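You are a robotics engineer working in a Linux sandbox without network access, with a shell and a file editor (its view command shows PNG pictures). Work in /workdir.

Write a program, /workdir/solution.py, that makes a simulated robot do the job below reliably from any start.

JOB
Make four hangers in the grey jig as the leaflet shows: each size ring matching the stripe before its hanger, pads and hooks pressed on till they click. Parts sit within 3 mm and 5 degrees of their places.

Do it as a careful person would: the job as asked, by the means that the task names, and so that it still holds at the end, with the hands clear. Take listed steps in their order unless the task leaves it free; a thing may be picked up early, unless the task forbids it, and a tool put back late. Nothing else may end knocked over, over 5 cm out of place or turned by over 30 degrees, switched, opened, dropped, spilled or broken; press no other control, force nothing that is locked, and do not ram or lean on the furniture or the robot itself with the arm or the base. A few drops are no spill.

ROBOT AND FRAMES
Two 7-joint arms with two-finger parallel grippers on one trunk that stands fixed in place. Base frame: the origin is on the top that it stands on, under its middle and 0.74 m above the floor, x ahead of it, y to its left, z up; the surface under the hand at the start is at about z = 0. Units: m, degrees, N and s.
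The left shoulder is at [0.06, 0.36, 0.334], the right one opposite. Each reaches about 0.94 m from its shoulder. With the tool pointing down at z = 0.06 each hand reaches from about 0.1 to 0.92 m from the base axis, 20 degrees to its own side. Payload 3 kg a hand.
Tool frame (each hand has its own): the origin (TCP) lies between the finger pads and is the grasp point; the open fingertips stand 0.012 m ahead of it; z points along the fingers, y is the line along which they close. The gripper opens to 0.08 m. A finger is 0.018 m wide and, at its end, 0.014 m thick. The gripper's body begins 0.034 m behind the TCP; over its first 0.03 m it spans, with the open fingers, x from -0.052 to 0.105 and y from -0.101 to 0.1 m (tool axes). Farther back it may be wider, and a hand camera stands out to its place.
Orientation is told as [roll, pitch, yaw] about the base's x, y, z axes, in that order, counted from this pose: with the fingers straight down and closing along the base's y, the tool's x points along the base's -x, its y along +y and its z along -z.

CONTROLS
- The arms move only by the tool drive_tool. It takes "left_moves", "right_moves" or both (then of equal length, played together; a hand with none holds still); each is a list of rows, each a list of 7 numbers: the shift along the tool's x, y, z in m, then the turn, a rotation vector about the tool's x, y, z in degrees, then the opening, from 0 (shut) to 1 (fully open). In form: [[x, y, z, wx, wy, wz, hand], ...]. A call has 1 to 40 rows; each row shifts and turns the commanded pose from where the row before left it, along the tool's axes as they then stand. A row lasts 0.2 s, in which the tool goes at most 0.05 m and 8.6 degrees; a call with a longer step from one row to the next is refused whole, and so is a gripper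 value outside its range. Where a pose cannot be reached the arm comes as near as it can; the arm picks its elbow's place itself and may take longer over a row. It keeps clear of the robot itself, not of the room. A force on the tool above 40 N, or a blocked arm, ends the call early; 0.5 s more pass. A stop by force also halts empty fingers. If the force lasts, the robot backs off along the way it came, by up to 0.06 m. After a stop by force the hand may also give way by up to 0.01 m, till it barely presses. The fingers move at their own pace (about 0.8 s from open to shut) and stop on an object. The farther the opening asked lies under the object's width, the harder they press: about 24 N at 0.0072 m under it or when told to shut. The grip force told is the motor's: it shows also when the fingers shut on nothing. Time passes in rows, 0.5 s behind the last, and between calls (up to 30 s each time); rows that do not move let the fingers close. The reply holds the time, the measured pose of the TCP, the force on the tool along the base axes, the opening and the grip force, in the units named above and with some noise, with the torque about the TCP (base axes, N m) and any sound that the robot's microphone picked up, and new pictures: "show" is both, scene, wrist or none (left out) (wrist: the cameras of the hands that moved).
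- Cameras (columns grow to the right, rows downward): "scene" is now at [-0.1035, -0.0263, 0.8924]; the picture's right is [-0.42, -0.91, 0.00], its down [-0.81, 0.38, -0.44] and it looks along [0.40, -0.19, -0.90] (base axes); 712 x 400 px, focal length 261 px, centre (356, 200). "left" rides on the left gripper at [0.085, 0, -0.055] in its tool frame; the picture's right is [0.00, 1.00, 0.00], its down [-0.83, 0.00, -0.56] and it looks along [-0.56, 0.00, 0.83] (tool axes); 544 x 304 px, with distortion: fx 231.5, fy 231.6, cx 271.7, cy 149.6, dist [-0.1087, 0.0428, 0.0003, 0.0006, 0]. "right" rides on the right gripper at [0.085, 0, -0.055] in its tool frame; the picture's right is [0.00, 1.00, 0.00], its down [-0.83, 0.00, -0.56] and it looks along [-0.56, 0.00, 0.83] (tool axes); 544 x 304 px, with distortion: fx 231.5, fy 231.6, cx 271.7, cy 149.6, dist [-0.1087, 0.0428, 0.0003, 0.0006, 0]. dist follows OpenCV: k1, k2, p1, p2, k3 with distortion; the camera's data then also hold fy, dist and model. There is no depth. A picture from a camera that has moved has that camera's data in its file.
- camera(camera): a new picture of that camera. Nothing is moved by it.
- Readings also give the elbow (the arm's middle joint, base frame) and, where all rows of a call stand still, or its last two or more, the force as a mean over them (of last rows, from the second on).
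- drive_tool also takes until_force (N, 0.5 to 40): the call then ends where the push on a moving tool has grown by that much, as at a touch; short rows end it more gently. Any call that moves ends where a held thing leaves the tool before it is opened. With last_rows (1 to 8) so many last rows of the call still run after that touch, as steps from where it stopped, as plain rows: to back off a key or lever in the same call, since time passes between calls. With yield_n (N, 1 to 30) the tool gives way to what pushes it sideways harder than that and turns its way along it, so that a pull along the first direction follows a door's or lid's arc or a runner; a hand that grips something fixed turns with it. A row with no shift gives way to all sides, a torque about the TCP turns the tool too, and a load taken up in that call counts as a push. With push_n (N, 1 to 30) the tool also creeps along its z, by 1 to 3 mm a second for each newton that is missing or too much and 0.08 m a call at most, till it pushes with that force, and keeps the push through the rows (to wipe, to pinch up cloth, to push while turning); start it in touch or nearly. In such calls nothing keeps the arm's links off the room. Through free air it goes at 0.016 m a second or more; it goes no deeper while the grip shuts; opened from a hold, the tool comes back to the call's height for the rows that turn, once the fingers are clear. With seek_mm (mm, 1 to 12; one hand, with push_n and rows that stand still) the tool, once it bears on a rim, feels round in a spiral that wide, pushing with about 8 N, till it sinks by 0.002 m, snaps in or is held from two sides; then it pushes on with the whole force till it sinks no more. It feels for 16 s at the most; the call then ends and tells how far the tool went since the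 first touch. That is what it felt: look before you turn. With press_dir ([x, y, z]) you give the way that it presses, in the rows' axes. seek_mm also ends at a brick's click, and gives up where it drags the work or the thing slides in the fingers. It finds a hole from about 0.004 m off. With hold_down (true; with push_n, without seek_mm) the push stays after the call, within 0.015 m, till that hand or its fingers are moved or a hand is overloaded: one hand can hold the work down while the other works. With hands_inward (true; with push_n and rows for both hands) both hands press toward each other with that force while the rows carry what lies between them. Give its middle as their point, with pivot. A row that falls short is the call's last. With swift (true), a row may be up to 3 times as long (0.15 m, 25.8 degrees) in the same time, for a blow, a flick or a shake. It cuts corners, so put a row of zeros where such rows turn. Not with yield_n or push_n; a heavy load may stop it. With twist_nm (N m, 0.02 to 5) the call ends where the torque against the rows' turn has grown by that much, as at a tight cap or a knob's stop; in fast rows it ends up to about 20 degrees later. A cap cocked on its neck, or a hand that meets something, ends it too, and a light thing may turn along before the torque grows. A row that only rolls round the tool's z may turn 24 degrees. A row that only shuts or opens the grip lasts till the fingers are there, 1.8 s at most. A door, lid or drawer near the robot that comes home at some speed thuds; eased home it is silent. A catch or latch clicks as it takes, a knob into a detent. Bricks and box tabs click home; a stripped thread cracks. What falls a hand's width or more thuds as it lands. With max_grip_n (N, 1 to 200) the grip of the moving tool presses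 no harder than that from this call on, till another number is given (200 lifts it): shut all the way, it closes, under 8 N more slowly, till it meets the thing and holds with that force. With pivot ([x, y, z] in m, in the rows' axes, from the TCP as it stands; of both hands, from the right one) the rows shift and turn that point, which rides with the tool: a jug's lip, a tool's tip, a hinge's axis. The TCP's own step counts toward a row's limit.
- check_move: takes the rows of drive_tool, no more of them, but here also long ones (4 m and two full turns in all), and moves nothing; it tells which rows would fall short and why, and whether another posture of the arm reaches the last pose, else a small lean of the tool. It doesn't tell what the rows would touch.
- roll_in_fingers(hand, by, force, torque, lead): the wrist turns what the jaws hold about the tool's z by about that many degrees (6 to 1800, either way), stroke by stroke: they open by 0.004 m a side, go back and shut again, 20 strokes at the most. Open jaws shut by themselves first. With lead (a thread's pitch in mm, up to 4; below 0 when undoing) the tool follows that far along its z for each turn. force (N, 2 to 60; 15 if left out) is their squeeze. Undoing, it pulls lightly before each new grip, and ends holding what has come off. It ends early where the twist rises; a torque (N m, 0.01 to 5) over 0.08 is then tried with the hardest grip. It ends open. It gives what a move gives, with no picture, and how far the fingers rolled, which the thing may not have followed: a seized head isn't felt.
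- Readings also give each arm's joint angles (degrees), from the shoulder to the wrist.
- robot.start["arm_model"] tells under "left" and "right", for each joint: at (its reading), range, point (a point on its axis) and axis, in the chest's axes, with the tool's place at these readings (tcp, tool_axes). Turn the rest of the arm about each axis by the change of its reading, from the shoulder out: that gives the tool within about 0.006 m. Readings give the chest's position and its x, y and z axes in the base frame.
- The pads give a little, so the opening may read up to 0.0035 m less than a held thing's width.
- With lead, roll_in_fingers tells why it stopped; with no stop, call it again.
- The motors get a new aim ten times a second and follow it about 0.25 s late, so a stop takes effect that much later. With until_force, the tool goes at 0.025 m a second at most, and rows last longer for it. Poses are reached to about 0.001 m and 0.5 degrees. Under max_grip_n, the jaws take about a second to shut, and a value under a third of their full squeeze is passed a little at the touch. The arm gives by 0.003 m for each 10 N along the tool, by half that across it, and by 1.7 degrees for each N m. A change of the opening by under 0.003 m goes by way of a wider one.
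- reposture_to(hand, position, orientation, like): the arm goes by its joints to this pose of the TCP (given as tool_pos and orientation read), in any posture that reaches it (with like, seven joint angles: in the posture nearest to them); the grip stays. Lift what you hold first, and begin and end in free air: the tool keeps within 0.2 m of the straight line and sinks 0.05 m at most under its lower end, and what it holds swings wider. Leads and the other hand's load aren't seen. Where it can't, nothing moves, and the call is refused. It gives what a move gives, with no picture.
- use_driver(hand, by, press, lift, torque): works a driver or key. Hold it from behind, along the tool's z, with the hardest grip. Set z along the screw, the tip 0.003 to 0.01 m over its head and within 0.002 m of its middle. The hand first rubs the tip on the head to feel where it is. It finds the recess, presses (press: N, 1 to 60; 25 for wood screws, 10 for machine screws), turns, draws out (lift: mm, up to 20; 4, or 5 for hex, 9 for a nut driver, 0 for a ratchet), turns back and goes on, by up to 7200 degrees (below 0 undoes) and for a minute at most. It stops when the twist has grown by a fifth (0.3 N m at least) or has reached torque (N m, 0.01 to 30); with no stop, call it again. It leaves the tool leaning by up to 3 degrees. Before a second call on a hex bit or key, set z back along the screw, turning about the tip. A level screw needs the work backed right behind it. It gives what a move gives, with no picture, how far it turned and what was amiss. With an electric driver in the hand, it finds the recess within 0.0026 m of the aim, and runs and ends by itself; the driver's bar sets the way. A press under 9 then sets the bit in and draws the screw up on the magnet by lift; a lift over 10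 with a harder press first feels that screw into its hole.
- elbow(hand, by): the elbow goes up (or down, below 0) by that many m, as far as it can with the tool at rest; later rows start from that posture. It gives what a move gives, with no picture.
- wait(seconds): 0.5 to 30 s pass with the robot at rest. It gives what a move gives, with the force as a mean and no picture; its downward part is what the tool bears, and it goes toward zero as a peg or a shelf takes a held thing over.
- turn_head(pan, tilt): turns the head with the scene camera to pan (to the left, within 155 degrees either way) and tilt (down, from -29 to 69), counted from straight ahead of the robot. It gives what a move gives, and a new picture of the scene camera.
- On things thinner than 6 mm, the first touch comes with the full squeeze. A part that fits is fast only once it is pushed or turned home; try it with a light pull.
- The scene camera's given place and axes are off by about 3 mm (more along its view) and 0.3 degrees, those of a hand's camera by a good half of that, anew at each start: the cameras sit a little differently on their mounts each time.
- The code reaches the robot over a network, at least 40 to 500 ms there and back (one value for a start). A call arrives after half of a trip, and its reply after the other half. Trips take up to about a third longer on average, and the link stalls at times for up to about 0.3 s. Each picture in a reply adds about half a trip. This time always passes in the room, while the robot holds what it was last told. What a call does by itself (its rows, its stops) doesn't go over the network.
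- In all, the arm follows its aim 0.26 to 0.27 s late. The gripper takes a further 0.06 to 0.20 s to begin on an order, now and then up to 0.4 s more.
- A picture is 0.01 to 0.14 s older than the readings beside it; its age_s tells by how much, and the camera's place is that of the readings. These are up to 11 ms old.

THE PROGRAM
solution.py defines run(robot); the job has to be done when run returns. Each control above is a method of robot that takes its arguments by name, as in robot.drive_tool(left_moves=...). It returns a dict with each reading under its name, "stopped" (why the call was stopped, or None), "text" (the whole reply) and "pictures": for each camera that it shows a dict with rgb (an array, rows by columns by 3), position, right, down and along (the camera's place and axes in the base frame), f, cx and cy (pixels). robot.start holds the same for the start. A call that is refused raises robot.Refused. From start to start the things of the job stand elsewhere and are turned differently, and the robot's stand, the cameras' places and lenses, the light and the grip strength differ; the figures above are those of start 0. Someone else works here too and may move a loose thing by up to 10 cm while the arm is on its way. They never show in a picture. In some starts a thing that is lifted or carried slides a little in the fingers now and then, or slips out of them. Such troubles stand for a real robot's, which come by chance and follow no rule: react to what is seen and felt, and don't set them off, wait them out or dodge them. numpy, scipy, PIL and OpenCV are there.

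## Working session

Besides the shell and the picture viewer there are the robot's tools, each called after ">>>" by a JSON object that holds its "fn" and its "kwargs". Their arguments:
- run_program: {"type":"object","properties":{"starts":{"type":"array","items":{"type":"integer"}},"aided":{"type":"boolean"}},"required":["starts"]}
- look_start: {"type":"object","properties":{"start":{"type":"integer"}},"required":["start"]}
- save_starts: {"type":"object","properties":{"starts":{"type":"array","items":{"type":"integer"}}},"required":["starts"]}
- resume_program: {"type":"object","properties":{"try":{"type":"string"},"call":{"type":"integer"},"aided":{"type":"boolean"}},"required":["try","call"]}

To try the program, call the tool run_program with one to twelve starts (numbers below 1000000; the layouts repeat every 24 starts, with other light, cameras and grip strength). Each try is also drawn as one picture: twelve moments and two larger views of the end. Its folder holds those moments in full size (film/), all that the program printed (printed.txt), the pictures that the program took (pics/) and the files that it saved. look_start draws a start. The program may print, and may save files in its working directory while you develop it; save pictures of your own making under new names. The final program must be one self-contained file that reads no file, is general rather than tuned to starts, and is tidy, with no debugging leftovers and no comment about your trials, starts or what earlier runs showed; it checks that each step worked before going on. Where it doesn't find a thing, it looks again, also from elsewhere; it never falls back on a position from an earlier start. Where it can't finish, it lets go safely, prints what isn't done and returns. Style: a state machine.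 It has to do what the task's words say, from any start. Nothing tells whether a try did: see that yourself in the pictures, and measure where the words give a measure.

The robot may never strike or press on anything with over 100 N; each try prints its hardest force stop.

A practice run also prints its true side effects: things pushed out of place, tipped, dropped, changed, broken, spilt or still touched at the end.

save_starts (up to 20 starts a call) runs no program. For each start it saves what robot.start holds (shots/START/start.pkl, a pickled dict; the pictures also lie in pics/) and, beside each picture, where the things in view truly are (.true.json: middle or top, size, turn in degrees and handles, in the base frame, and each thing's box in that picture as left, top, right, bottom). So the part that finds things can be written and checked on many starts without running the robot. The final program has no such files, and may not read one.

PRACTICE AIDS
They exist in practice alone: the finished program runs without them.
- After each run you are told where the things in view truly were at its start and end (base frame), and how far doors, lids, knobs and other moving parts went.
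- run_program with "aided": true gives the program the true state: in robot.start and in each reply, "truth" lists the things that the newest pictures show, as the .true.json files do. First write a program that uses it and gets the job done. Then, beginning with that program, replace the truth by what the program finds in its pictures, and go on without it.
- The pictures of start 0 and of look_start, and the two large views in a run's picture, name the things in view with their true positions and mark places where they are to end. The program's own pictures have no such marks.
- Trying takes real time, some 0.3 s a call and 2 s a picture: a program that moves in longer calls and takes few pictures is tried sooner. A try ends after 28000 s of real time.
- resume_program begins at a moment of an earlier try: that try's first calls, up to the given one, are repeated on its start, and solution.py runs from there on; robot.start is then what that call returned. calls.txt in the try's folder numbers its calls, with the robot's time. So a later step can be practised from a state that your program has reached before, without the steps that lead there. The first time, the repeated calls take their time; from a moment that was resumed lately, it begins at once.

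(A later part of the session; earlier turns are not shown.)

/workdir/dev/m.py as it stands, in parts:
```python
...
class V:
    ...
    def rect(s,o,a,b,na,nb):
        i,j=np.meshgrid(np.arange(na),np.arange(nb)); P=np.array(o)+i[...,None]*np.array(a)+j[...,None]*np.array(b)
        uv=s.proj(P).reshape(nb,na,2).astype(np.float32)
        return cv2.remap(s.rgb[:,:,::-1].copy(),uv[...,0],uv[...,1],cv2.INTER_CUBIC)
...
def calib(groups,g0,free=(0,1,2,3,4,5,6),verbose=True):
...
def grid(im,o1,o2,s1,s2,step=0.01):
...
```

View /workdir/v/a.png

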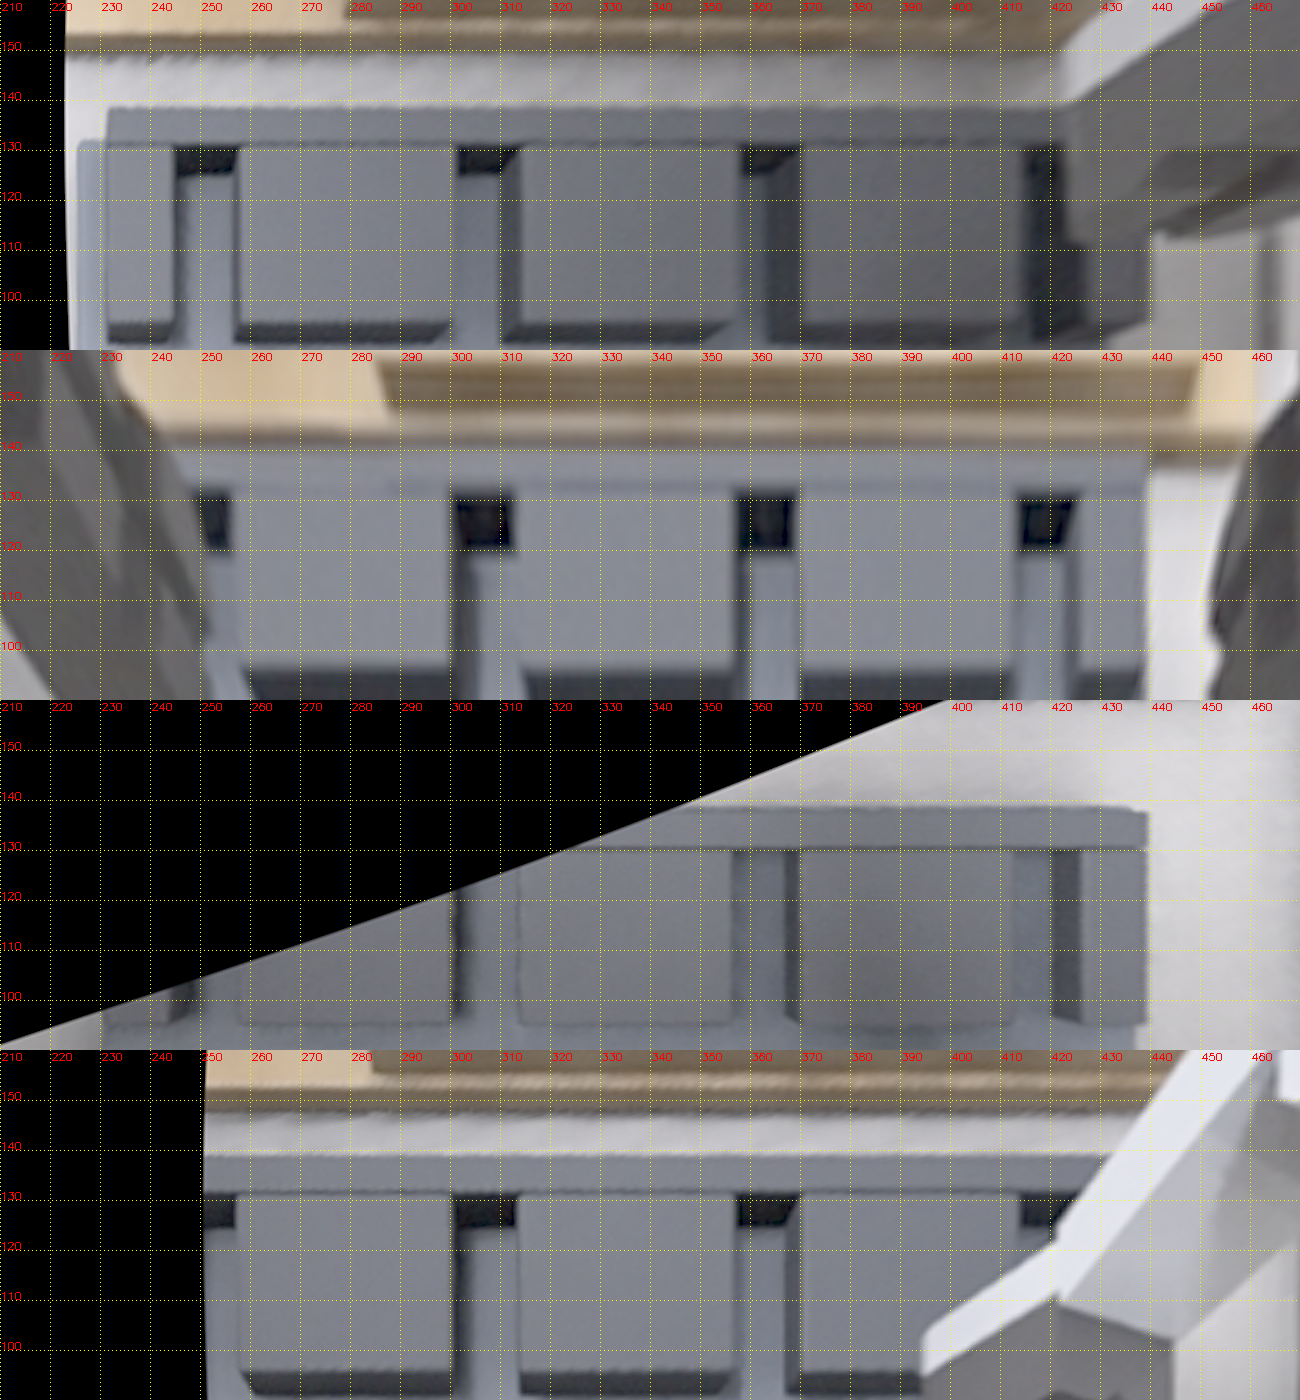

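```bash
cd /workdir/dev; cat > c4.py <<'E'
from m import *
d='../runs/004_start0/'
G=[[V(d+f'jig{i}.pkl') for i in range(4)]+[V(d+f'rack{i}.pkl') for i in range(3)]]
g,he=calib(G,[.319,-.16,0,.013,.056,.1,.014],(0,1,2))
ims=[]
s=.0002
for v,x in ((G[0][6],.296),(G[0][5],.296),):
    im=v.rect([x,.145+.14,.1],[0,-s,0],[0,0,-s],1400,500); im=np.clip((im-80.)*2,0,255).astype(np.uint8)
    ims.append(grid(im,.14,.092,-s,-s))
cv2.imwrite('../v/a.png',np.vstack(ims))
v=V(d+'hook2.pkl'); s=.0001; a=np.radians(-46); e=np.array([np.cos(a),np.sin(a),0])
ims=[]
for v in(V(d+'hook2.pkl'),V(d+'hook1.pkl')):
    im=v.rect(np.array([.39,-.68,.078])-.03*e,e*s,[0,0,-s],600,880); im=(255*(im/255.)**.5).astype(np.uint8); ims.append(grid(im,-.03,.078,s,-s,.005))
cv2.imwrite('../v/b.png',np.hstack(ims))
E
python c4.py
```

```text
[ 0.3189 -0.1763  0.      0.013   0.056   0.1     0.014 ]
[[-14.591   -1.6075   0.4463  -2.7226   1.2873   0.7241]]
[(136, 0.08), (136, 0.07), (80, 0.09), (102, 0.1), (100, 0.13), (45, 0.1), (48, 0.13)]
```

View /workdir/v/a.png

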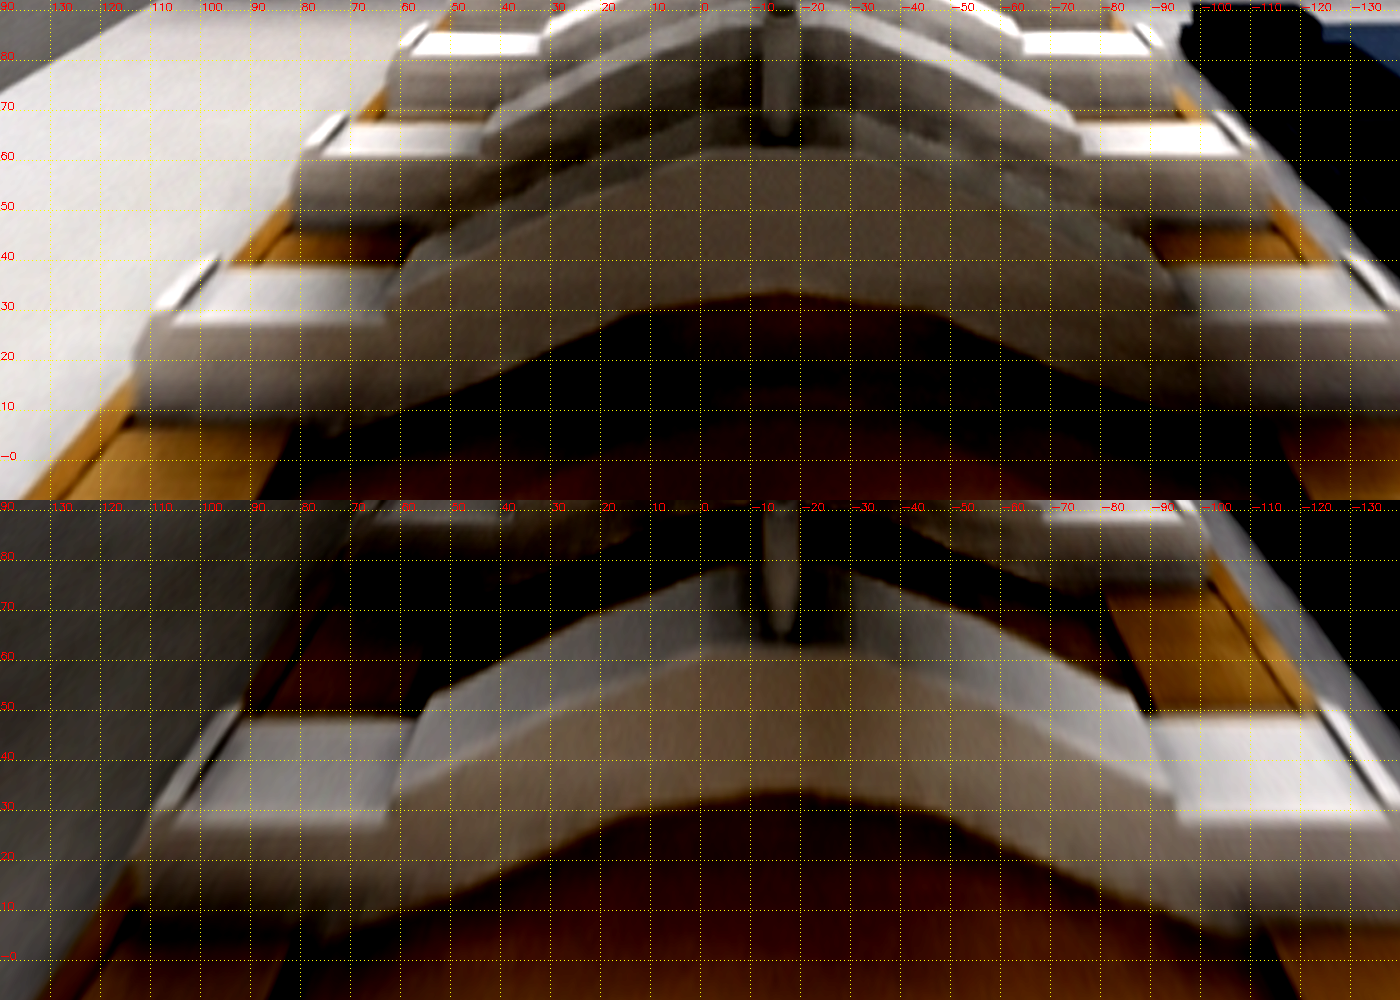

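View /workdir/v/b.png

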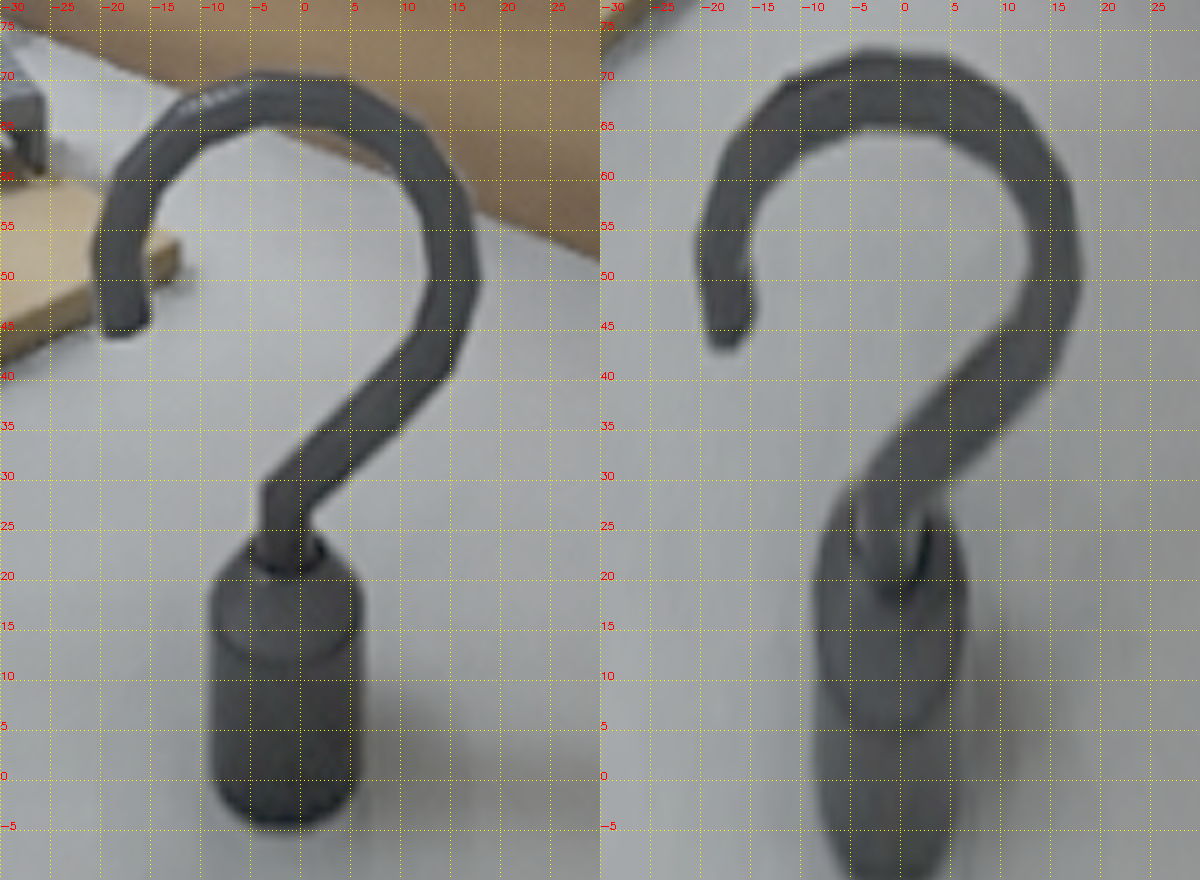

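```bash
cd /workdir; cat > dev/lib1.py <<'E'
import numpy as np, pickle
from scipy.spatial.transform import Rotation as Rot
R0=np.diag([-1.,1,-1])
def ori(r=0,p=0,y=0): return Rot.from_euler('xyz',[r,p,y],degrees=True).as_matrix()@R0
def yp(y=0,p=0,r=0): return ori(r,p,y)
CAM=np.array([0.085,0,-0.055]); ALONG=np.array([-0.562,0,0.827])
class Bot:
    def __init__(s,robot):
        s.r=robot; s.last=robot.start
        if 'left_width' not in s.last: s.last=robot.wait(seconds=.5)
        s.open={h:min(1,s.last[h+'_width']/.08) if s.last[h+'_gripper_force']<3 else 0 for h in('left','right')}; s.n=0
        s.cmd={h:s.pose(h) for h in s.open}
    def pose(s,h):
        return np.array(s.last[h+'_tool_pos']),ori(*s.last[h+'_orientation'])
    def rows(s,h,p1,R1,step=0.045,turn=8):
        p,R=s.cmd[h]
        rv=Rot.from_matrix(R.T@R1).as_rotvec()
        n=int(max(1,np.ceil(np.linalg.norm(p1-p)/step),np.ceil(np.degrees(np.linalg.norm(rv))/turn)))
        out=[];Rk=R
        for k in range(n):
            out.append([*map(float,Rk.T@(p1-p)/n),*map(float,np.degrees(rv)/n),s.open[h]])
            Rk=Rk@Rot.from_rotvec(rv/n).as_matrix()
        s.cmd[h]=(p1,R1)
        return out
    def drive(s,h,rows,tag='',**k):
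        for i in range(0,len(rows),40):
            s.last=s.r.drive_tool(**{h+'_moves':rows[i:i+40]},**k)
        L=s.last
        ex={k:v for k,v in L.items() if not k.startswith(('left_','right_','chest','head','time','text','stopped','pictures','truth')) and 'allow' not in k}
        if L['stopped'] or 'push_n' in k or np.linalg.norm(s.pose(h)[0]-s.cmd[h][0])>.004 and np.linalg.norm(L[h+'_wrist_force'])<3: s.cmd[h]=s.pose(h)
        if tag or ex or L['stopped']: print(tag,h[0],L['time_s'],L[h+'_tool_pos'],L[h+'_orientation'],'F',L[h+'_wrist_force'],'M',L[h+'_moment'],'w',L[h+'_width'],L[h+'_gripper_force'],L['stopped'] or '',ex or '')
        return L
    def go(s,h,p,R=None,step=0.045,turn=8,**k):
        if R is None: R=s.cmd[h][1]
        return s.drive(h,s.rows(h,np.array(p,float),R,step,turn),**k)
    def by(s,h,d,**k): return s.go(h,s.cmd[h][0]+d,**k)
    def fine(s,h,p,R,n=3,tag=''):
        p=np.array(p,float); s.go(h,p,R)
        for i in range(n):
            pm,Rm=s.pose(h); e=p-pm; er=Rot.from_matrix(R@Rm.T).as_rotvec()
            if np.linalg.norm(e[:2])<.0004 and np.linalg.norm(er)<.004: break
            s.go(h,s.cmd[h][0]+.6*e,Rot.from_rotvec(.6*er).as_matrix()@s.cmd[h][1])
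        print(tag,'fine',i,np.round((s.pose(h)[0]-p)*1000,1),s.last[h+'_orientation'])
    def grip(s,h,w,**k):
        s.open[h]=w/0.08
        return s.drive(h,[[0,0,0,0,0,0,s.open[h]]],**k)
    def still(s,h,n,**k): return s.drive(h,[[0,0,0,0,0,0,s.open[h]]]*n,**k)
    def snap(s,h,name=None):
        r=s.r.camera(camera=h); s.n+=1
        d=dict(r['pictures'][h]); d['truth']=r.get('truth'); d['read']={k:v for k,v in s.last.items() if k not in('pictures','truth')}
        pickle.dump(d,open(f'{name or s.n}.pkl','wb'))
        return r
    def truth(s,h,kind,name=None):
        t=[a for a in s.snap(h,name)['truth'] if kind in a['name']]
        p=s.pose(h)[0]
        if t:
            a=min(t,key=lambda a:np.linalg.norm(a['centre']-p)); print('   TRUE',a['name'],a['centre'],a['yaw'],a['tilt']); return a
    def view(s,h,target,dist,R,name=None):
        p=np.array(target)-R@(CAM+dist*ALONG)
        s.go(h,p,R); return s.snap(h,name)
E
cat > dev/e3.py <<'E'
def run(robot):
    b=Bot(robot); L,Rr='left','right'
    b.go(Rr,[.40,-.4,.25],yp())
    b.go(L,[.42,.3,.25],yp(-45))
    for k,(dx,dy,dw) in enumerate([(0,0,0),(.001,0,0),(0,.0015,0),(0,0,.7)]):
        x=.434-.044*k; X=.418-.056*k
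        b.open[L]=.03/.08
        b.go(L,[x,.345,.18],yp(-90)); b.fine(L,[x,.345,.063],yp(-90),tag='pick'); print(b.last['left_joint angles'])
        b.grip(L,0,tag='grip'); b.by(L,[0,0,.02],step=.005,tag='up'); b.by(L,[0,0,.1]); 
        b.go(L,[X,.04,.18],yp(-90)); b.fine(L,[X+dx,.04+dy,.067+.014],yp(-90+dw),tag='pre'); b.truth(L,'body',f'body{k}')
        b.by(L,[0,0,-.018],step=.002,until_force=6,tag='down')
        if b.pose(L)[0][2]>.071:
            b.still(L,3,push_n=10,seek_mm=4,tag='seek')
        b.grip(L,.03,tag='open'); b.truth(L,'body'); b.by(L,[0,0,.11])
    b.go(L,[.40,.35,.2],yp(0),tag='bodies done')
E
cat dev/lib1.py dev/e3.py > solution.py
```

```text
(no output)
```

>>> {"fn": "run_program", "kwargs": {"starts": [5], "aided": true}}

```text
start 5: the program ran to its end; ended at 122 s after 76 calls; force stops 1, the hardest at 40 N; side effects: none; picture: runs/006_start5/film.png
truly, at the start (base frame, m): white hanger body middle [0.302, 0.345, 0.051], turned -90.0 degrees; yellow size ring middle [0.487, 0.355, 0.01], turned -90.0 degrees; white hanger body middle [0.346, 0.345, 0.051], turned -90.0 degrees; white hanger body middle [0.39, 0.345, 0.051], turned -90.0 degrees; white hanger body middle [0.434, 0.345, 0.051], turned -90.0 degrees; blue size ring middle [0.243, 0.243, 0.014], turned 93.0 degrees; grey shoulder pad middle [0.359, -0.193, 0.017], turned 66.0 degrees; grey shoulder pad middle [0.281, -0.475, 0.009], turned 37.0 degrees; black swivel hook middle [0.083, -0.04, 0.035], turned 130.0 degrees; grey shoulder pad middle [0.25, -0.338, 0.017], turned -3.0 degrees; grey shoulder pad middle [0.15, -0.164, 0.009], turned 52.0 degrees; black swivel hook middle [0.467, -0.233, 0.035], turned -28.0 degrees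; grey shoulder pad middle [0.35, -0.323, 0.017], turned -10.0 degrees; black swivel hook middle [0.425, -0.476, 0.035], turned -53.0 degrees; grey shoulder pad middle [0.338, -0.384, 0.017], turned -110.0 degrees; grey shoulder pad middle [0.202, -0.259, 0.012], turned 66.0 degrees
truly, at the end (base frame, m): white hanger body middle [0.307, 0.043, 0.061], turned -90.0 degrees; white hanger body middle [0.363, 0.041, 0.055], turned -90.0 degrees; green size ring middle [0.181, -0.028, 0.006], turned -37.0 degrees; white hanger body middle [0.419, 0.04, 0.055], turned -90.0 degrees; grey shoulder pad middle [0.359, -0.193, 0.017], turned 66.0 degrees; grey shoulder pad middle [0.281, -0.475, 0.009], turned 37.0 degrees; black swivel hook middle [0.083, -0.04, 0.035], turned 130.0 degrees; grey shoulder pad middle [0.25, -0.338, 0.017], turned -3.0 degrees; grey shoulder pad middle [0.15, -0.164, 0.009], turned 52.0 degrees; black swivel hook middle [0.467, -0.233, 0.035], turned -28.0 degrees; grey shoulder pad middle [0.35, -0.323, 0.017], turned -10.0 degrees; black swivel hook middle [0.425, -0.476, 0.035], turned -53.0 degrees; grey shoulder pad middle [0.338, -0.384, 0.017], turned -110.0 degrees; grey shoulder pad middle [0.202, -0.259, 0.012], turned 66.0 degrees; board of hanger bodies middle [0.345, 0.345, 0.008], turned -90.0 degrees; board of hooks and pads middle [0.33, -0.265, 0.01], turned -90.0 degrees
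F [-0.3, 0.4, -0.5] M [-0.02, -0.01, 0.01] w 0.0303 0.2  {'left hand out of reach, approached as far as the arm can': "row 1 (row 1: the arm would meet the robot's body; short by 0.042 m and 0.0 degrees)", 'stops so far': '1, the hardest at 40 N'}
pick fine 2 [ -1.4 -65.  122.3] [0.2, 0.6, -90.2]
[-35.4, -86.5, 72.7, 173.8, 72.0, 87.9, -119.6]
grip l 100.5 [0.3006, 0.28, 0.1852] [0.2, 0.6, -90.2] F [0.1, 0.0, -0.3] M [0.01, 0.01, -0.01] w 0.0002 22.3  {'stops so far': '1, the hardest at 40 N'}
up l 102.2 [0.3006, 0.2822, 0.2043] [0.2, 0.6, -90.2] F [-0.5, 0.5, 0.2] M [-0.03, -0.02, 0.01] w 0.0002 22.5  {'stops so far': '1, the hardest at 40 N'}
 l 103.7 [0.2999, 0.2843, 0.3068] [0.3, 0.5, -90.2] F [0.6, 0.3, -0.1] M [0.02, 0.01, 0.02] w 0.0002 22.1  {'stops so far': '1, the hardest at 40 N'}
 l 106.4 [0.2521, 0.0425, 0.1797] [-0.2, 0.1, -89.7] F [0.0, -0.1, 0.1] M [-0.02, -0.01, 0.0] w 0.0002 21.7  {'stops so far': '1, the hardest at 40 N'}
 l 108.5 [0.2523, 0.0394, 0.0801] [-0.4, 0.1, -89.3] F [-0.3, 0.6, -0.3] M [0.02, 0.02, 0.02] w 0.0002 22.4  {'stops so far': '1, the hardest at 40 N'}
 l 109.7 [0.2507, 0.0397, 0.0801] [0.1, -0.1, -89.2] F [-0.1, 0.0, 0.1] M [0.02, 0.02, -0.02] w 0.0002 22.0  {'stops so far': '1, the hardest at 40 N'}
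 l 110.7 [0.2492, 0.0396, 0.0812] [0.1, -0.1, -89.3] F [-0.5, -0.3, 0.6] M [-0.03, 0.0, 0.0] w 0.0002 22.2  {'stops so far': '1, the hardest at 40 N'}
 l 111.8 [0.2507, 0.0399, 0.0808] [0.1, 0.0, -89.2] F [-0.4, -0.7, -0.6] M [0.0, 0.03, -0.02] w 0.0002 22.1  {'stops so far': '1, the hardest at 40 N'}
pre fine 2 [ 0.7 -0.1 -0.2] [0.1, 0.0, -89.2]
   TRUE white hanger body [0.307, 0.044, 0.061] -90.0 2
down l 114.9 [0.2507, 0.0389, 0.0692] [0.3, -0.1, -89.1] F [0.0, 0.7, 2.1] M [0.0, -0.11, 0.01] w 0.0002 22.1 stopped in row 8 (left hand): the force on the tool changed by as much as was asked; the commanded pose now lies on the row's line, as far along as the tool got {'stops so far': '1, the hardest at 40 N'}
open l 116.2 [0.2496, 0.0389, 0.0695] [-0.1, -0.1, -89.1] F [0.4, 0.4, 1.2] M [0.0, -0.09, 0.02] w 0.0299 0.2  {'stops so far': '1, the hardest at 40 N'}
   TRUE white hanger body [0.307, 0.043, 0.061] -90.0 2
 l 118.2 [0.2505, 0.0408, 0.1768] [-0.2, -0.3, -89.1] F [0.5, -0.1, 0.1] M [0.01, 0.03, 0.01] w 0.0299 0.1  {'stops so far': '1, the hardest at 40 N'}
bodies done l 121.5 [0.4015, 0.3484, 0.1974] [0.3, 0.7, 0.2] F [0.5, 0.6, -0.3] M [-0.04, -0.04, -0.01] w 0.0299 0.0  {'stops so far': '1, the hardest at 40 N'}
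```

```bash
cd /workdir; cat $(ls -d runs/* | tail -1)/printed.txt
```

```text
pick fine 2 [ 0.9 -0.3 -0.3] [0.4, 0.1, -90.1]
[22.9, 10.4, -16.7, 159.3, 15.6, 10.7, -98.9]
grip l 12.2 [0.4346, 0.3447, 0.0625] [0.3, 0.1, -90.1] F [-0.4, 0.4, 0.5] M [0.06, 0.07, 0.07] w 0.0116 30.0  
up l 14.1 [0.4371, 0.3446, 0.082] [0.4, 0.1, -90.1] F [0.9, 0.0, -0.1] M [0.02, 0.01, -0.01] w 0.0116 30.0  
pre fine 2 [-0.2 -0.2 -1.2] [-0.2, 0.1, -89.6]
   TRUE white hanger body [0.418, 0.04, 0.069] -90.0 1
down l 26.3 [0.4184, 0.0391, 0.0661] [0.1, 0.0, -90.0] F [1.0, -0.6, 0.2] M [0.03, 0.0, -0.03] w 0.0116 30.2 stopped in row 9 (left hand): the force on the tool changed by as much as was asked; the commanded pose now lies on the row's line, as far along as the tool got 
open l 27.6 [0.4176, 0.0393, 0.0662] [0.1, 0.0, -90.0] F [0.4, -0.2, -1.0] M [0.01, 0.0, -0.02] w 0.0298 0.0  
   TRUE white hanger body [0.419, 0.04, 0.055] -90.0 0
pick fine 2 [-0.1  0.2  0.5] [-0.1, 0.0, -90.2]
[26.8, 5.9, -20.1, 166.9, 14.7, 7.9, -97.9]
grip l 37.1 [0.3892, 0.3442, 0.0635] [0.3, 0.0, -89.8] F [0.2, 0.4, -0.3] M [0.06, -0.02, -0.03] w 0.0119 30.3  
up l 39.0 [0.3899, 0.3444, 0.0836] [0.3, 0.0, -89.7] F [0.3, 0.3, -0.9] M [0.01, 0.01, -0.02] w 0.0119 30.1  
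pre fine 2 [1.2 0.8 0.7] [0.0, -0.2, -89.9]
   TRUE white hanger body [0.364, 0.042, 0.069] -90.0 0
down l 49.9 [0.365, 0.0405, 0.078] [-0.1, -0.1, -89.8] F [-1.2, 0.1, 0.6] M [0.1, 0.02, 0.07] w 0.0119 30.2 stopped in row 5 (left hand): the force on the tool changed by as much as was asked; the commanded pose now lies on the row's line, as far along as the tool got 
seek l 56.0 [0.3631, 0.0399, 0.0673] [0.3, 0.9, -90.3] F [0.4, -0.9, 0.5] M [-0.03, 0.01, 0.01] w 0.0119 30.0 stopped in row 3 (left hand): it sank and bears again, or is held from two sides; the commanded pose is now the measured one {'the left tool went since the first touch': [-0.0014, -0.0004, -0.0105]}
open l 57.4 [0.3631, 0.0399, 0.0672] [0.3, 0.9, -90.3] F [-0.1, -0.2, -0.5] M [0.0, 0.01, -0.02] w 0.0297 0.0  
   TRUE white hanger body [0.363, 0.041, 0.055] -90.0 0
 l 64.0 [0.3456, 0.3414, 0.0735] [-0.2, 0.0, -90.1] F [-0.4, 0.1, -0.3] M [-0.01, 0.0, -0.01] w 0.0297 0.0  {'left hand out of reach, approached as far as the arm can': "row 3 (row 3: the arm would meet the robot's body; short by 0.011 m and 0.0 degrees)"}
 l 65.1 [0.3454, 0.3415, 0.0734] [-0.2, 0.1, -90.1] F [0.4, 0.5, 1.0] M [-0.02, 0.01, 0.03] w 0.0297 0.1  {'left hand out of reach, approached as far as the arm can': "row 1 (row 1: the arm would meet the robot's body; short by 0.006 m and 0.0 degrees)"}
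 l 66.2 [0.3454, 0.3415, 0.0734] [-0.2, 0.1, -90.1] F [-0.1, 0.9, -0.2] M [-0.02, -0.02, -0.03] w 0.0297 0.2  {'left hand out of reach, approached as far as the arm can': "row 1 (row 1: the arm would meet the robot's body; short by 0.007 m and 0.0 degrees)"}
 l 67.3 [0.3454, 0.3415, 0.0734] [-0.2, 0.1, -90.1] F [0.1, -0.3, 0.6] M [0.0, 0.01, -0.01] w 0.0297 0.1  {'left hand out of reach, approached as far as the arm can': "row 1 (row 1: the arm would meet the robot's body; short by 0.006 m and 0.0 degrees)"}
pick fine 2 [-0.6 -3.5 10.4] [-0.2, 0.1, -90.1]
[73.0, -4.8, -79.7, 173.7, -33.0, 8.8, -64.1]
grip l 68.8 [0.3456, 0.3426, 0.0733] [-0.2, 0.1, -90.1] F [0.6, -0.1, 0.2] M [0.03, 0.02, 0.0] w 0.0114 29.9  
up l 70.8 [0.3454, 0.3449, 0.0929] [-0.2, 0.1, -90.1] F [-0.3, -0.6, 0.3] M [0.01, -0.01, 0.03] w 0.0114 29.9  
 l 77.2 [0.3098, 0.0435, 0.0869] [0.3, 0.3, -89.9] F [-0.8, 0.8, 1.8] M [0.07, 0.01, 0.05] w 0.0117 29.8 stopped in row 3 (left hand): the force on the tool passed its limit at 40 N (the readings are from after the stop); the commanded pose is now the measured one {'stops so far': '1, the hardest at 40 N'}
 l 78.2 [0.3094, 0.0412, 0.0868] [0.5, 0.2, -89.8] F [0.7, 1.9, 13.9] M [0.28, -0.07, 0.03] w 0.0117 29.7  {'stops so far': '1, the hardest at 40 N'}
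 l 79.3 [0.3085, 0.0411, 0.0866] [0.4, -0.2, -89.9] F [2.2, 7.7, 24.5] M [0.13, -0.23, -0.11] w 0.0115 29.3  {'stops so far': '1, the hardest at 40 N'}
 l 80.5 [0.3074, 0.0406, 0.0866] [0.1, -0.3, -90.0] F [2.2, 3.2, 31.0] M [0.12, -0.25, 0.17] w 0.0115 30.1  {'stops so far': '1, the hardest at 40 N'}
pre fine 2 [ 1.4 -0.9  5.6] [0.1, -0.3, -90.0]
   TRUE white hanger body [0.308, 0.043, 0.066] -90.0 2
down l 82.4 [0.3065, 0.0401, 0.0864] [0.0, -0.3, -90.0] F [-0.8, 1.8, 2.5] M [-0.13, 0.0, 0.03] w 0.0115 29.8 stopped in row 2 (left hand): the force on the tool changed by as much as was asked; the commanded pose now lies on the row's line, as far along as the tool got {'stops so far': '1, the hardest at 40 N'}
seek l 86.0 [0.3061, 0.0402, 0.0811] [0.2, 1.6, -89.9] F [0.1, -0.5, 1.7] M [-0.13, 0.01, 0.02] w 0.0113 30.0 stopped in row 3 (left hand): it sank and bears again, or is held from two sides; the commanded pose is now the measured one {'the left tool went since the first touch': [-0.0005, 0.0, -0.0055], 'stops so far': '1, the hardest at 40 N'}
open l 88.2 [0.3049, 0.0391, 0.0809] [0.2, 1.6, -89.9] F [0.7, 0.1, -0.8] M [0.0, 0.01, 0.01] w 0.0303 0.1  {'stops so far': '1, the hardest at 40 N'}
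   TRUE white hanger body [0.307, 0.044, 0.061] -90.0 2
 l 90.3 [0.3052, 0.0387, 0.1907] [0.3, 1.5, -89.9] F [-0.9, -0.3, -0.2] M [0.01, 0.03, 0.0] w 0.0303 0.0  {'stops so far': '1, the hardest at 40 N'}
 l 94.8 [0.3007, 0.2802, 0.1851] [0.2, 0.6, -90.2] F [-0.2, 1.2, -0.5] M [-0.03, 0.0, 0.04] w 0.0303 0.0  {'left hand out of reach, approached as far as the arm can': "row 6 (row 6: the arm would meet the robot's body; short by 0.02 m and 0.0 degrees)", 'stops so far': '1, the hardest at 40 N'}
 l 95.9 [0.3006, 0.28, 0.1853] [0.2, 0.6, -90.2] F [0.5, -0.3, 0.4] M [0.04, 0.04, 0.02] w 0.0303 0.0  {'left hand out of reach, approached as far as the arm can': "row 1 (row 1: the arm would meet the robot's body; short by 0.036 m and 0.0 degrees)", 'stops so far': '1, the hardest at 40 N'}
 l 97.0 [0.3006, 0.28, 0.1853] [0.2, 0.6, -90.2] F [0.0, 0.3, -0.1] M [0.01, 0.03, 0.01] w 0.0303 0.2  {'left hand out of reach, approached as far as the arm can': "row 1 (row 1: the arm would meet the robot's body; short by 0.043 m and 0.0 degrees)", 'stops so far': '1, the hardest at 40 N'}
 l 98.1 [0.3006, 0.28, 0.1853] [0.2, 0.6, -90.2] F [0.0, -0.3, 0.7] M [-0.03, -0.05, 0.03] w 0.0303 0.0  {'left hand out of reach, approached as far as the arm can': "row 1 (row 1: the arm would meet the robot's body; short by 0.041 m and 0.0 degrees)", 'stops so far': '1, the hardest at 40 N'}
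 l 99.2 [0.3006, 0.28, 0.1853] [0.2, 0.6, -90.2] F [-0.3, 0.4, -0.5] M [-0.02, -0.01, 0.01] w 0.0303 0.2  {'left hand out of reach, approached as far as the arm can': "row 1 (row 1: the arm would meet the robot's body; short by 0.042 m and 0.0 degrees)", 'stops so far': '1, the hardest at 40 N'}
pick fine 2 [ -1.4 -65.  122.3] [0.2, 0.6, -90.2]
[-35.4, -86.5, 72.7, 173.8, 72.0, 87.9, -119.6]
grip l 100.5 [0.3006, 0.28, 0.1852] [0.2, 0.6, -90.2] F [0.1, 0.0, -0.3] M [0.01, 0.01, -0.01] w 0.0002 22.3  {'stops so far': '1, the hardest at 40 N'}
up l 102.2 [0.3006, 0.2822, 0.2043] [0.2, 0.6, -90.2] F [-0.5, 0.5, 0.2] M [-0.03, -0.02, 0.01] w 0.0002 22.5  {'stops so far': '1, the hardest at 40 N'}
 l 103.7 [0.2999, 0.2843, 0.3068] [0.3, 0.5, -90.2] F [0.6, 0.3, -0.1] M [0.02, 0.01, 0.02] w 0.0002 22.1  {'stops so far': '1, the hardest at 40 N'}
 l 106.4 [0.2521, 0.0425, 0.1797] [-0.2, 0.1, -89.7] F [0.0, -0.1, 0.1] M [-0.02, -0.01, 0.0] w 0.0002 21.7  {'stops so far': '1, the hardest at 40 N'}
 l 108.5 [0.2523, 0.0394, 0.0801] [-0.4, 0.1, -89.3] F [-0.3, 0.6, -0.3] M [0.02, 0.02, 0.02] w 0.0002 22.4  {'stops so far': '1, the hardest at 40 N'}
 l 109.7 [0.2507, 0.0397, 0.0801] [0.1, -0.1, -89.2] F [-0.1, 0.0, 0.1] M [0.02, 0.02, -0.02] w 0.0002 22.0  {'stops so far': '1, the hardest at 40 N'}
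 l 110.7 [0.2492, 0.0396, 0.0812] [0.1, -0.1, -89.3] F [-0.5, -0.3, 0.6] M [-0.03, 0.0, 0.0] w 0.0002 22.2  {'stops so far': '1, the hardest at 40 N'}
 l 111.8 [0.2507, 0.0399, 0.0808] [0.1, 0.0, -89.2] F [-0.4, -0.7, -0.6] M [0.0, 0.03, -0.02] w 0.0002 22.1  {'stops so far': '1, the hardest at 40 N'}
pre fine 2 [ 0.7 -0.1 -0.2] [0.1, 0.0, -89.2]
   TRUE white hanger body [0.307, 0.044, 0.061] -90.0 2
down l 114.9 [0.2507, 0.0389, 0.0692] [0.3, -0.1, -89.1] F [0.0, 0.7, 2.1] M [0.0, -0.11, 0.01] w 0.0002 22.1 stopped in row 8 (left hand): the force on the tool changed by as much as was asked; the commanded pose now lies on the row's line, as far along as the tool got {'stops so far': '1, the hardest at 40 N'}
open l 116.2 [0.2496, 0.0389, 0.0695] [-0.1, -0.1, -89.1] F [0.4, 0.4, 1.2] M [0.0, -0.09, 0.02] w 0.0299 0.2  {'stops so far': '1, the hardest at 40 N'}
   TRUE white hanger body [0.307, 0.043, 0.061] -90.0 2
 l 118.2 [0.2505, 0.0408, 0.1768] [-0.2, -0.3, -89.1] F [0.5, -0.1, 0.1] M [0.01, 0.03, 0.01] w 0.0299 0.1  {'stops so far': '1, the hardest at 40 N'}
bodies done l 121.5 [0.4015, 0.3484, 0.1974] [0.3, 0.7, 0.2] F [0.5, 0.6, -0.3] M [-0.04, -0.04, -0.01] w 0.0299 0.0  {'stops so far': '1, the hardest at 40 N'}
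```

```bash
cd /workdir; sed -n 33,40p runs/006_start5/calls.txt; sed -i "s/L\['stopped'\] or '',ex or '')/(L['stopped'] or '').split(';')[0][17:],ex or '')/; s/'pictures','truth')) and/'pictures','truth','stops')) and/" dev/lib1.py
cat > dev/e4.py <<'E'
def run(robot):
    b=Bot(robot); L,H='left','right'
    b.go(L,[.45,.4,.25],yp(0))
    for k,(p,w,T,pitch,dx,dy) in enumerate([([.359,-.193,.008],66,[.4185,-.06],0,0,0),([.35,-.323,.008],-10,[.4185,.14],30,0.0015,0),([.338,-.384,.008],70,[.3625,-.06],0,0,.003)]):
        b.open[H]=.04/.08; p=np.array(p); hz=.014+.003*(pitch>0)
        b.go(H,[p[0],p[1],.16],yp(w,pitch)); b.fine(H,p+[0,0,hz+.03],yp(w,pitch),tag='hover');b.snap(H,f'padh{k}'); b.fine(H,p+[0,0,hz],yp(w,pitch),tag='pick')
        b.grip(H,0,tag='grip'); b.by(H,[0,0,.14]); b.truth(H,'pad',f'padup{k}')
        b.go(H,[*T,.16],yp(90,pitch)); b.fine(H,[T[0]+dx,T[1]+dy,.022+hz+.018],yp(90,pitch),tag='pre'); b.truth(H,'pad',f'padpre{k}')
        b.by(H,[0,0,-.022],step=.002,until_force=4,tag='down'); b.truth(H,'pad')
        d=list(b.cmd[H][1].T@[0,0,-1])
        if k==0: b.still(H,10,push_n=10,press_dir=d,tag='push10');b.still(H,10,push_n=20,press_dir=d,tag='push20')
        else: b.still(H,3,push_n=20,seek_mm=4,press_dir=d,tag='seek')
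        b.truth(H,'pad')
        b.by(H,[0,0,.003],step=.0005,until_force=3,tag='pull')
        b.grip(H,.035,tag='open'); b.by(H,[0,0,.04]); b.truth(H,'pad',f'padend{k}'); b.by(H,[0,0,.08])
    b.open[H]=.5; p=np.array([.181,-.028,0])
    b.go(H,p+[0,0,.16],yp(90)); b.fine(H,p+[0,0,.04],yp(90)); b.snap(H,'ringh'); b.fine(H,p+[0,0,.0135],yp(90),tag='ring'); b.grip(H,0,tag='grip'); b.by(H,[0,0,.14]); b.truth(H,'ring','ringup')
    b.go(H,[.3625,.0405,.16],yp(90)); b.fine(H,[.3625,.0405,.0135+.102],yp(90),tag='pre'); b.truth(H,'ring','ringpre')
    b.by(H,[0,0,-.04],step=.003,until_force=4,tag='down'); b.truth(H,'ring')
    if b.pose(H)[0][2]>.09: b.still(H,3,push_n=8,seek_mm=4,tag='seek')
    b.grip(H,.04,tag='open'); b.by(H,[0,0,.05]); b.truth(H,'ring','ringend');b.by(H,[0,0,.05])
    b.open[H]=.35; p=np.array([.425,-.476,0]); hz=.062
    b.go(H,p+[0,0,.18],yp(127)); b.fine(H,p+[0,0,.1],yp(127)); b.snap(H,'hookh'); b.fine(H,p+[0,0,hz],yp(127),tag='hook'); b.grip(H,0,tag='grip'); b.by(H,[0,0,.14]); b.truth(H,'hook','hookup')
    b.go(H,[.3625,.0405,.2],yp(90)); b.fine(H,[.3625,.0405,hz+.102],yp(90),tag='pre'); b.truth(H,'hook','hookpre')
    b.by(H,[0,0,-.025],step=.002,until_force=3,tag='down'); b.truth(H,'hook')
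    b.still(H,3,push_n=20,seek_mm=4,tag='seek'); b.truth(H,'hook','hookin')
    b.by(H,[0,0,.003],step=.0005,until_force=3,tag='pull')
    b.grip(H,.03,tag='open'); b.by(H,[0,0,.04]); b.truth(H,'hook','hookend')
E
cat dev/lib1.py dev/e4.py > solution.py
```

```text
33 47.9 s camera
34 49.9 s drive_tool
35 56.0 s drive_tool
36 57.4 s drive_tool
37 57.8 s camera
38 59.4 s drive_tool
39 62.0 s drive_tool
40 64.0 s drive_tool
```

>>> {"fn": "resume_program", "kwargs": {"try": "006_start5", "call": 38, "aided": true}}

```text
start 5: the program ran to its end; ended at 256 s after 135 calls; force stops 1, the hardest at 40 N; side effects: none; picture: runs/007_start5/film.png
truly, at the start (base frame, m): white hanger body middle [0.302, 0.345, 0.051], turned -90.0 degrees; yellow size ring middle [0.487, 0.355, 0.01], turned -90.0 degrees; white hanger body middle [0.346, 0.345, 0.051], turned -90.0 degrees; white hanger body middle [0.39, 0.345, 0.051], turned -90.0 degrees; white hanger body middle [0.434, 0.345, 0.051], turned -90.0 degrees; blue size ring middle [0.243, 0.243, 0.014], turned 93.0 degrees; grey shoulder pad middle [0.359, -0.193, 0.017], turned 66.0 degrees; grey shoulder pad middle [0.281, -0.475, 0.009], turned 37.0 degrees; black swivel hook middle [0.083, -0.04, 0.035], turned 130.0 degrees; grey shoulder pad middle [0.25, -0.338, 0.017], turned -3.0 degrees; grey shoulder pad middle [0.15, -0.164, 0.009], turned 52.0 degrees; black swivel hook middle [0.467, -0.233, 0.035], turned -28.0 degrees; grey shoulder pad middle [0.35, -0.323, 0.017], turned -10.0 degrees; black swivel hook middle [0.425, -0.476, 0.035], turned -53.0 degrees; grey shoulder pad middle [0.338, -0.384, 0.017], turned -110.0 degrees; grey shoulder pad middle [0.202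, -0.259, 0.012], turned 66.0 degrees
truly, at the end (base frame, m): white hanger body middle [0.302, 0.345, 0.051], turned -90.0 degrees; yellow size ring middle [0.487, 0.355, 0.01], turned -90.0 degrees; white hanger body middle [0.347, 0.345, 0.051], turned -90.0 degrees; white hanger body middle [0.363, 0.041, 0.055], turned -90.0 degrees; green size ring middle [0.363, 0.041, 0.08], turned -37.0 degrees; white hanger body middle [0.419, 0.04, 0.055], turned -90.0 degrees; blue size ring middle [0.243, 0.243, 0.014], turned 93.0 degrees; grey shoulder pad middle [0.419, -0.06, 0.039], turned 90.0 degrees; grey shoulder pad middle [0.281, -0.475, 0.009], turned 37.0 degrees; black swivel hook middle [0.038, -0.088, 0.006], turned 100.0 degrees; grey shoulder pad middle [0.25, -0.338, 0.017], turned -3.0 degrees; grey shoulder pad middle [0.15, -0.164, 0.009], turned 52.0 degrees; black swivel hook middle [0.467, -0.233, 0.035], turned -28.0 degrees; grey shoulder pad middle [0.419, 0.14, 0.04], turned 90.0 degrees; black swivel hook middle [0.363, 0.041, 0.121], turned -90.0 degrees; grey shoulder pad middle [0.338, -0.384, 0.017], turned -110.0 degrees
rce on the tool passed its limit at 40 N (the readings are from after the stop) {'the right tool went since the first touch': [-0.0058, 0.0052, 0.0]}
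   TRUE grey shoulder pad [0.419, -0.06, 0.039] 90.0 0
pull r 182.8 [0.3569, -0.0539, 0.0523] [-0.1, 0.1, 90.2] F [-0.2, 0.3, 0.5] M [-0.01, 0.01, -0.01] w 0.0001 0.0 (right hand): the force on the tool changed by as much as was asked 
open r 184.3 [0.3569, -0.0538, 0.0522] [-0.1, 0.1, 90.2] F [-0.6, 0.5, -0.8] M [0.0, 0.03, 0.03] w 0.0349 0.0  
   TRUE grey shoulder pad [0.419, -0.06, 0.039] 90.0 0
 fine 2 [0.1 1.4 0.2] [-0.1, 0.3, 90.1]
ring fine 2 [ 0.3  0.4 -0.7] [-0.1, 0.3, 89.6]
grip r 200.2 [0.1813, -0.0276, 0.0128] [-0.1, 0.3, 89.6] F [-0.6, 1.0, -0.7] M [-0.02, 0.03, 0.02] w 0.0207 29.7  
   TRUE green size ring [0.182, -0.029, 0.143] -37.0 0
pre fine 2 [-0.4 -0.4  0.5] [-0.2, 0.3, 89.6]
   TRUE green size ring [0.362, 0.04, 0.109] -37.0 0
down r 212.6 [0.362, 0.0413, 0.0866] [-0.2, 0.3, 89.6] F [0.6, 0.2, 0.4] M [0.0, -0.03, 0.0] w 0.0207 30.0  (right hand): the force on the tool changed by as much as was asked 
   TRUE green size ring [0.362, 0.041, 0.08] -37.0 0
open r 214.4 [0.362, 0.0412, 0.0866] [-0.2, 0.3, 89.6] F [-1.2, -0.3, -0.7] M [0.01, 0.05, 0.0] w 0.0398 0.0  
   TRUE green size ring [0.362, 0.041, 0.08] -37.0 0
 fine 2 [0.  0.2 0.7] [-0.1, 0.0, 127.2]
hook fine 2 [ 0.8 -1.1  0.6] [-0.1, 0.0, 127.2]
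grip r 232.0 [0.4258, -0.4772, 0.0626] [-0.1, 0.0, 126.7] F [-0.1, 0.4, 0.1] M [-0.03, 0.0, 0.02] w 0.0052 30.1  
   TRUE black swivel hook [0.425, -0.474, 0.174] -53.0 1
pre fine 2 [-0.4  0.3 -0.6] [0.2, -0.1, 90.0]
   TRUE black swivel hook [0.362, 0.042, 0.136] -90.0 1
down r 246.6 [0.3621, 0.0408, 0.1602] [0.1, 0.0, 90.0] F [-2.1, -0.3, -0.3] M [0.03, 0.0, 0.02] w 0.0052 29.6 (right hand): the force on the tool changed by as much as was asked 
   TRUE black swivel hook [0.362, 0.042, 0.133] -90.0 1
seek r 249.7 [0.3637, 0.0392, 0.1491] [0.0, 0.0, 89.9] F [-0.3, -0.2, -0.1] M [0.03, 0.01, 0.03] w 0.0052 30.0 (right hand): it sank and bears again, or is held from two sides {'the right tool went since the first touch': [0.0014, -0.0006, -0.0008], 'heard': 'snap'}
   TRUE black swivel hook [0.363, 0.041, 0.121] -90.0 0
pull r 252.6 [0.3635, 0.0393, 0.1516] [0.0, 0.1, 89.9] F [-0.5, 0.0, -0.6] M [-0.01, 0.01, 0.02] w 0.0052 30.0  
open r 253.9 [0.3635, 0.0393, 0.1516] [0.0, 0.0, 89.9] F [0.7, 0.6, 0.3] M [0.01, -0.03, 0.02] w 0.03 0.1  
   TRUE black swivel hook [0.363, 0.041, 0.121] -90.0 0
```

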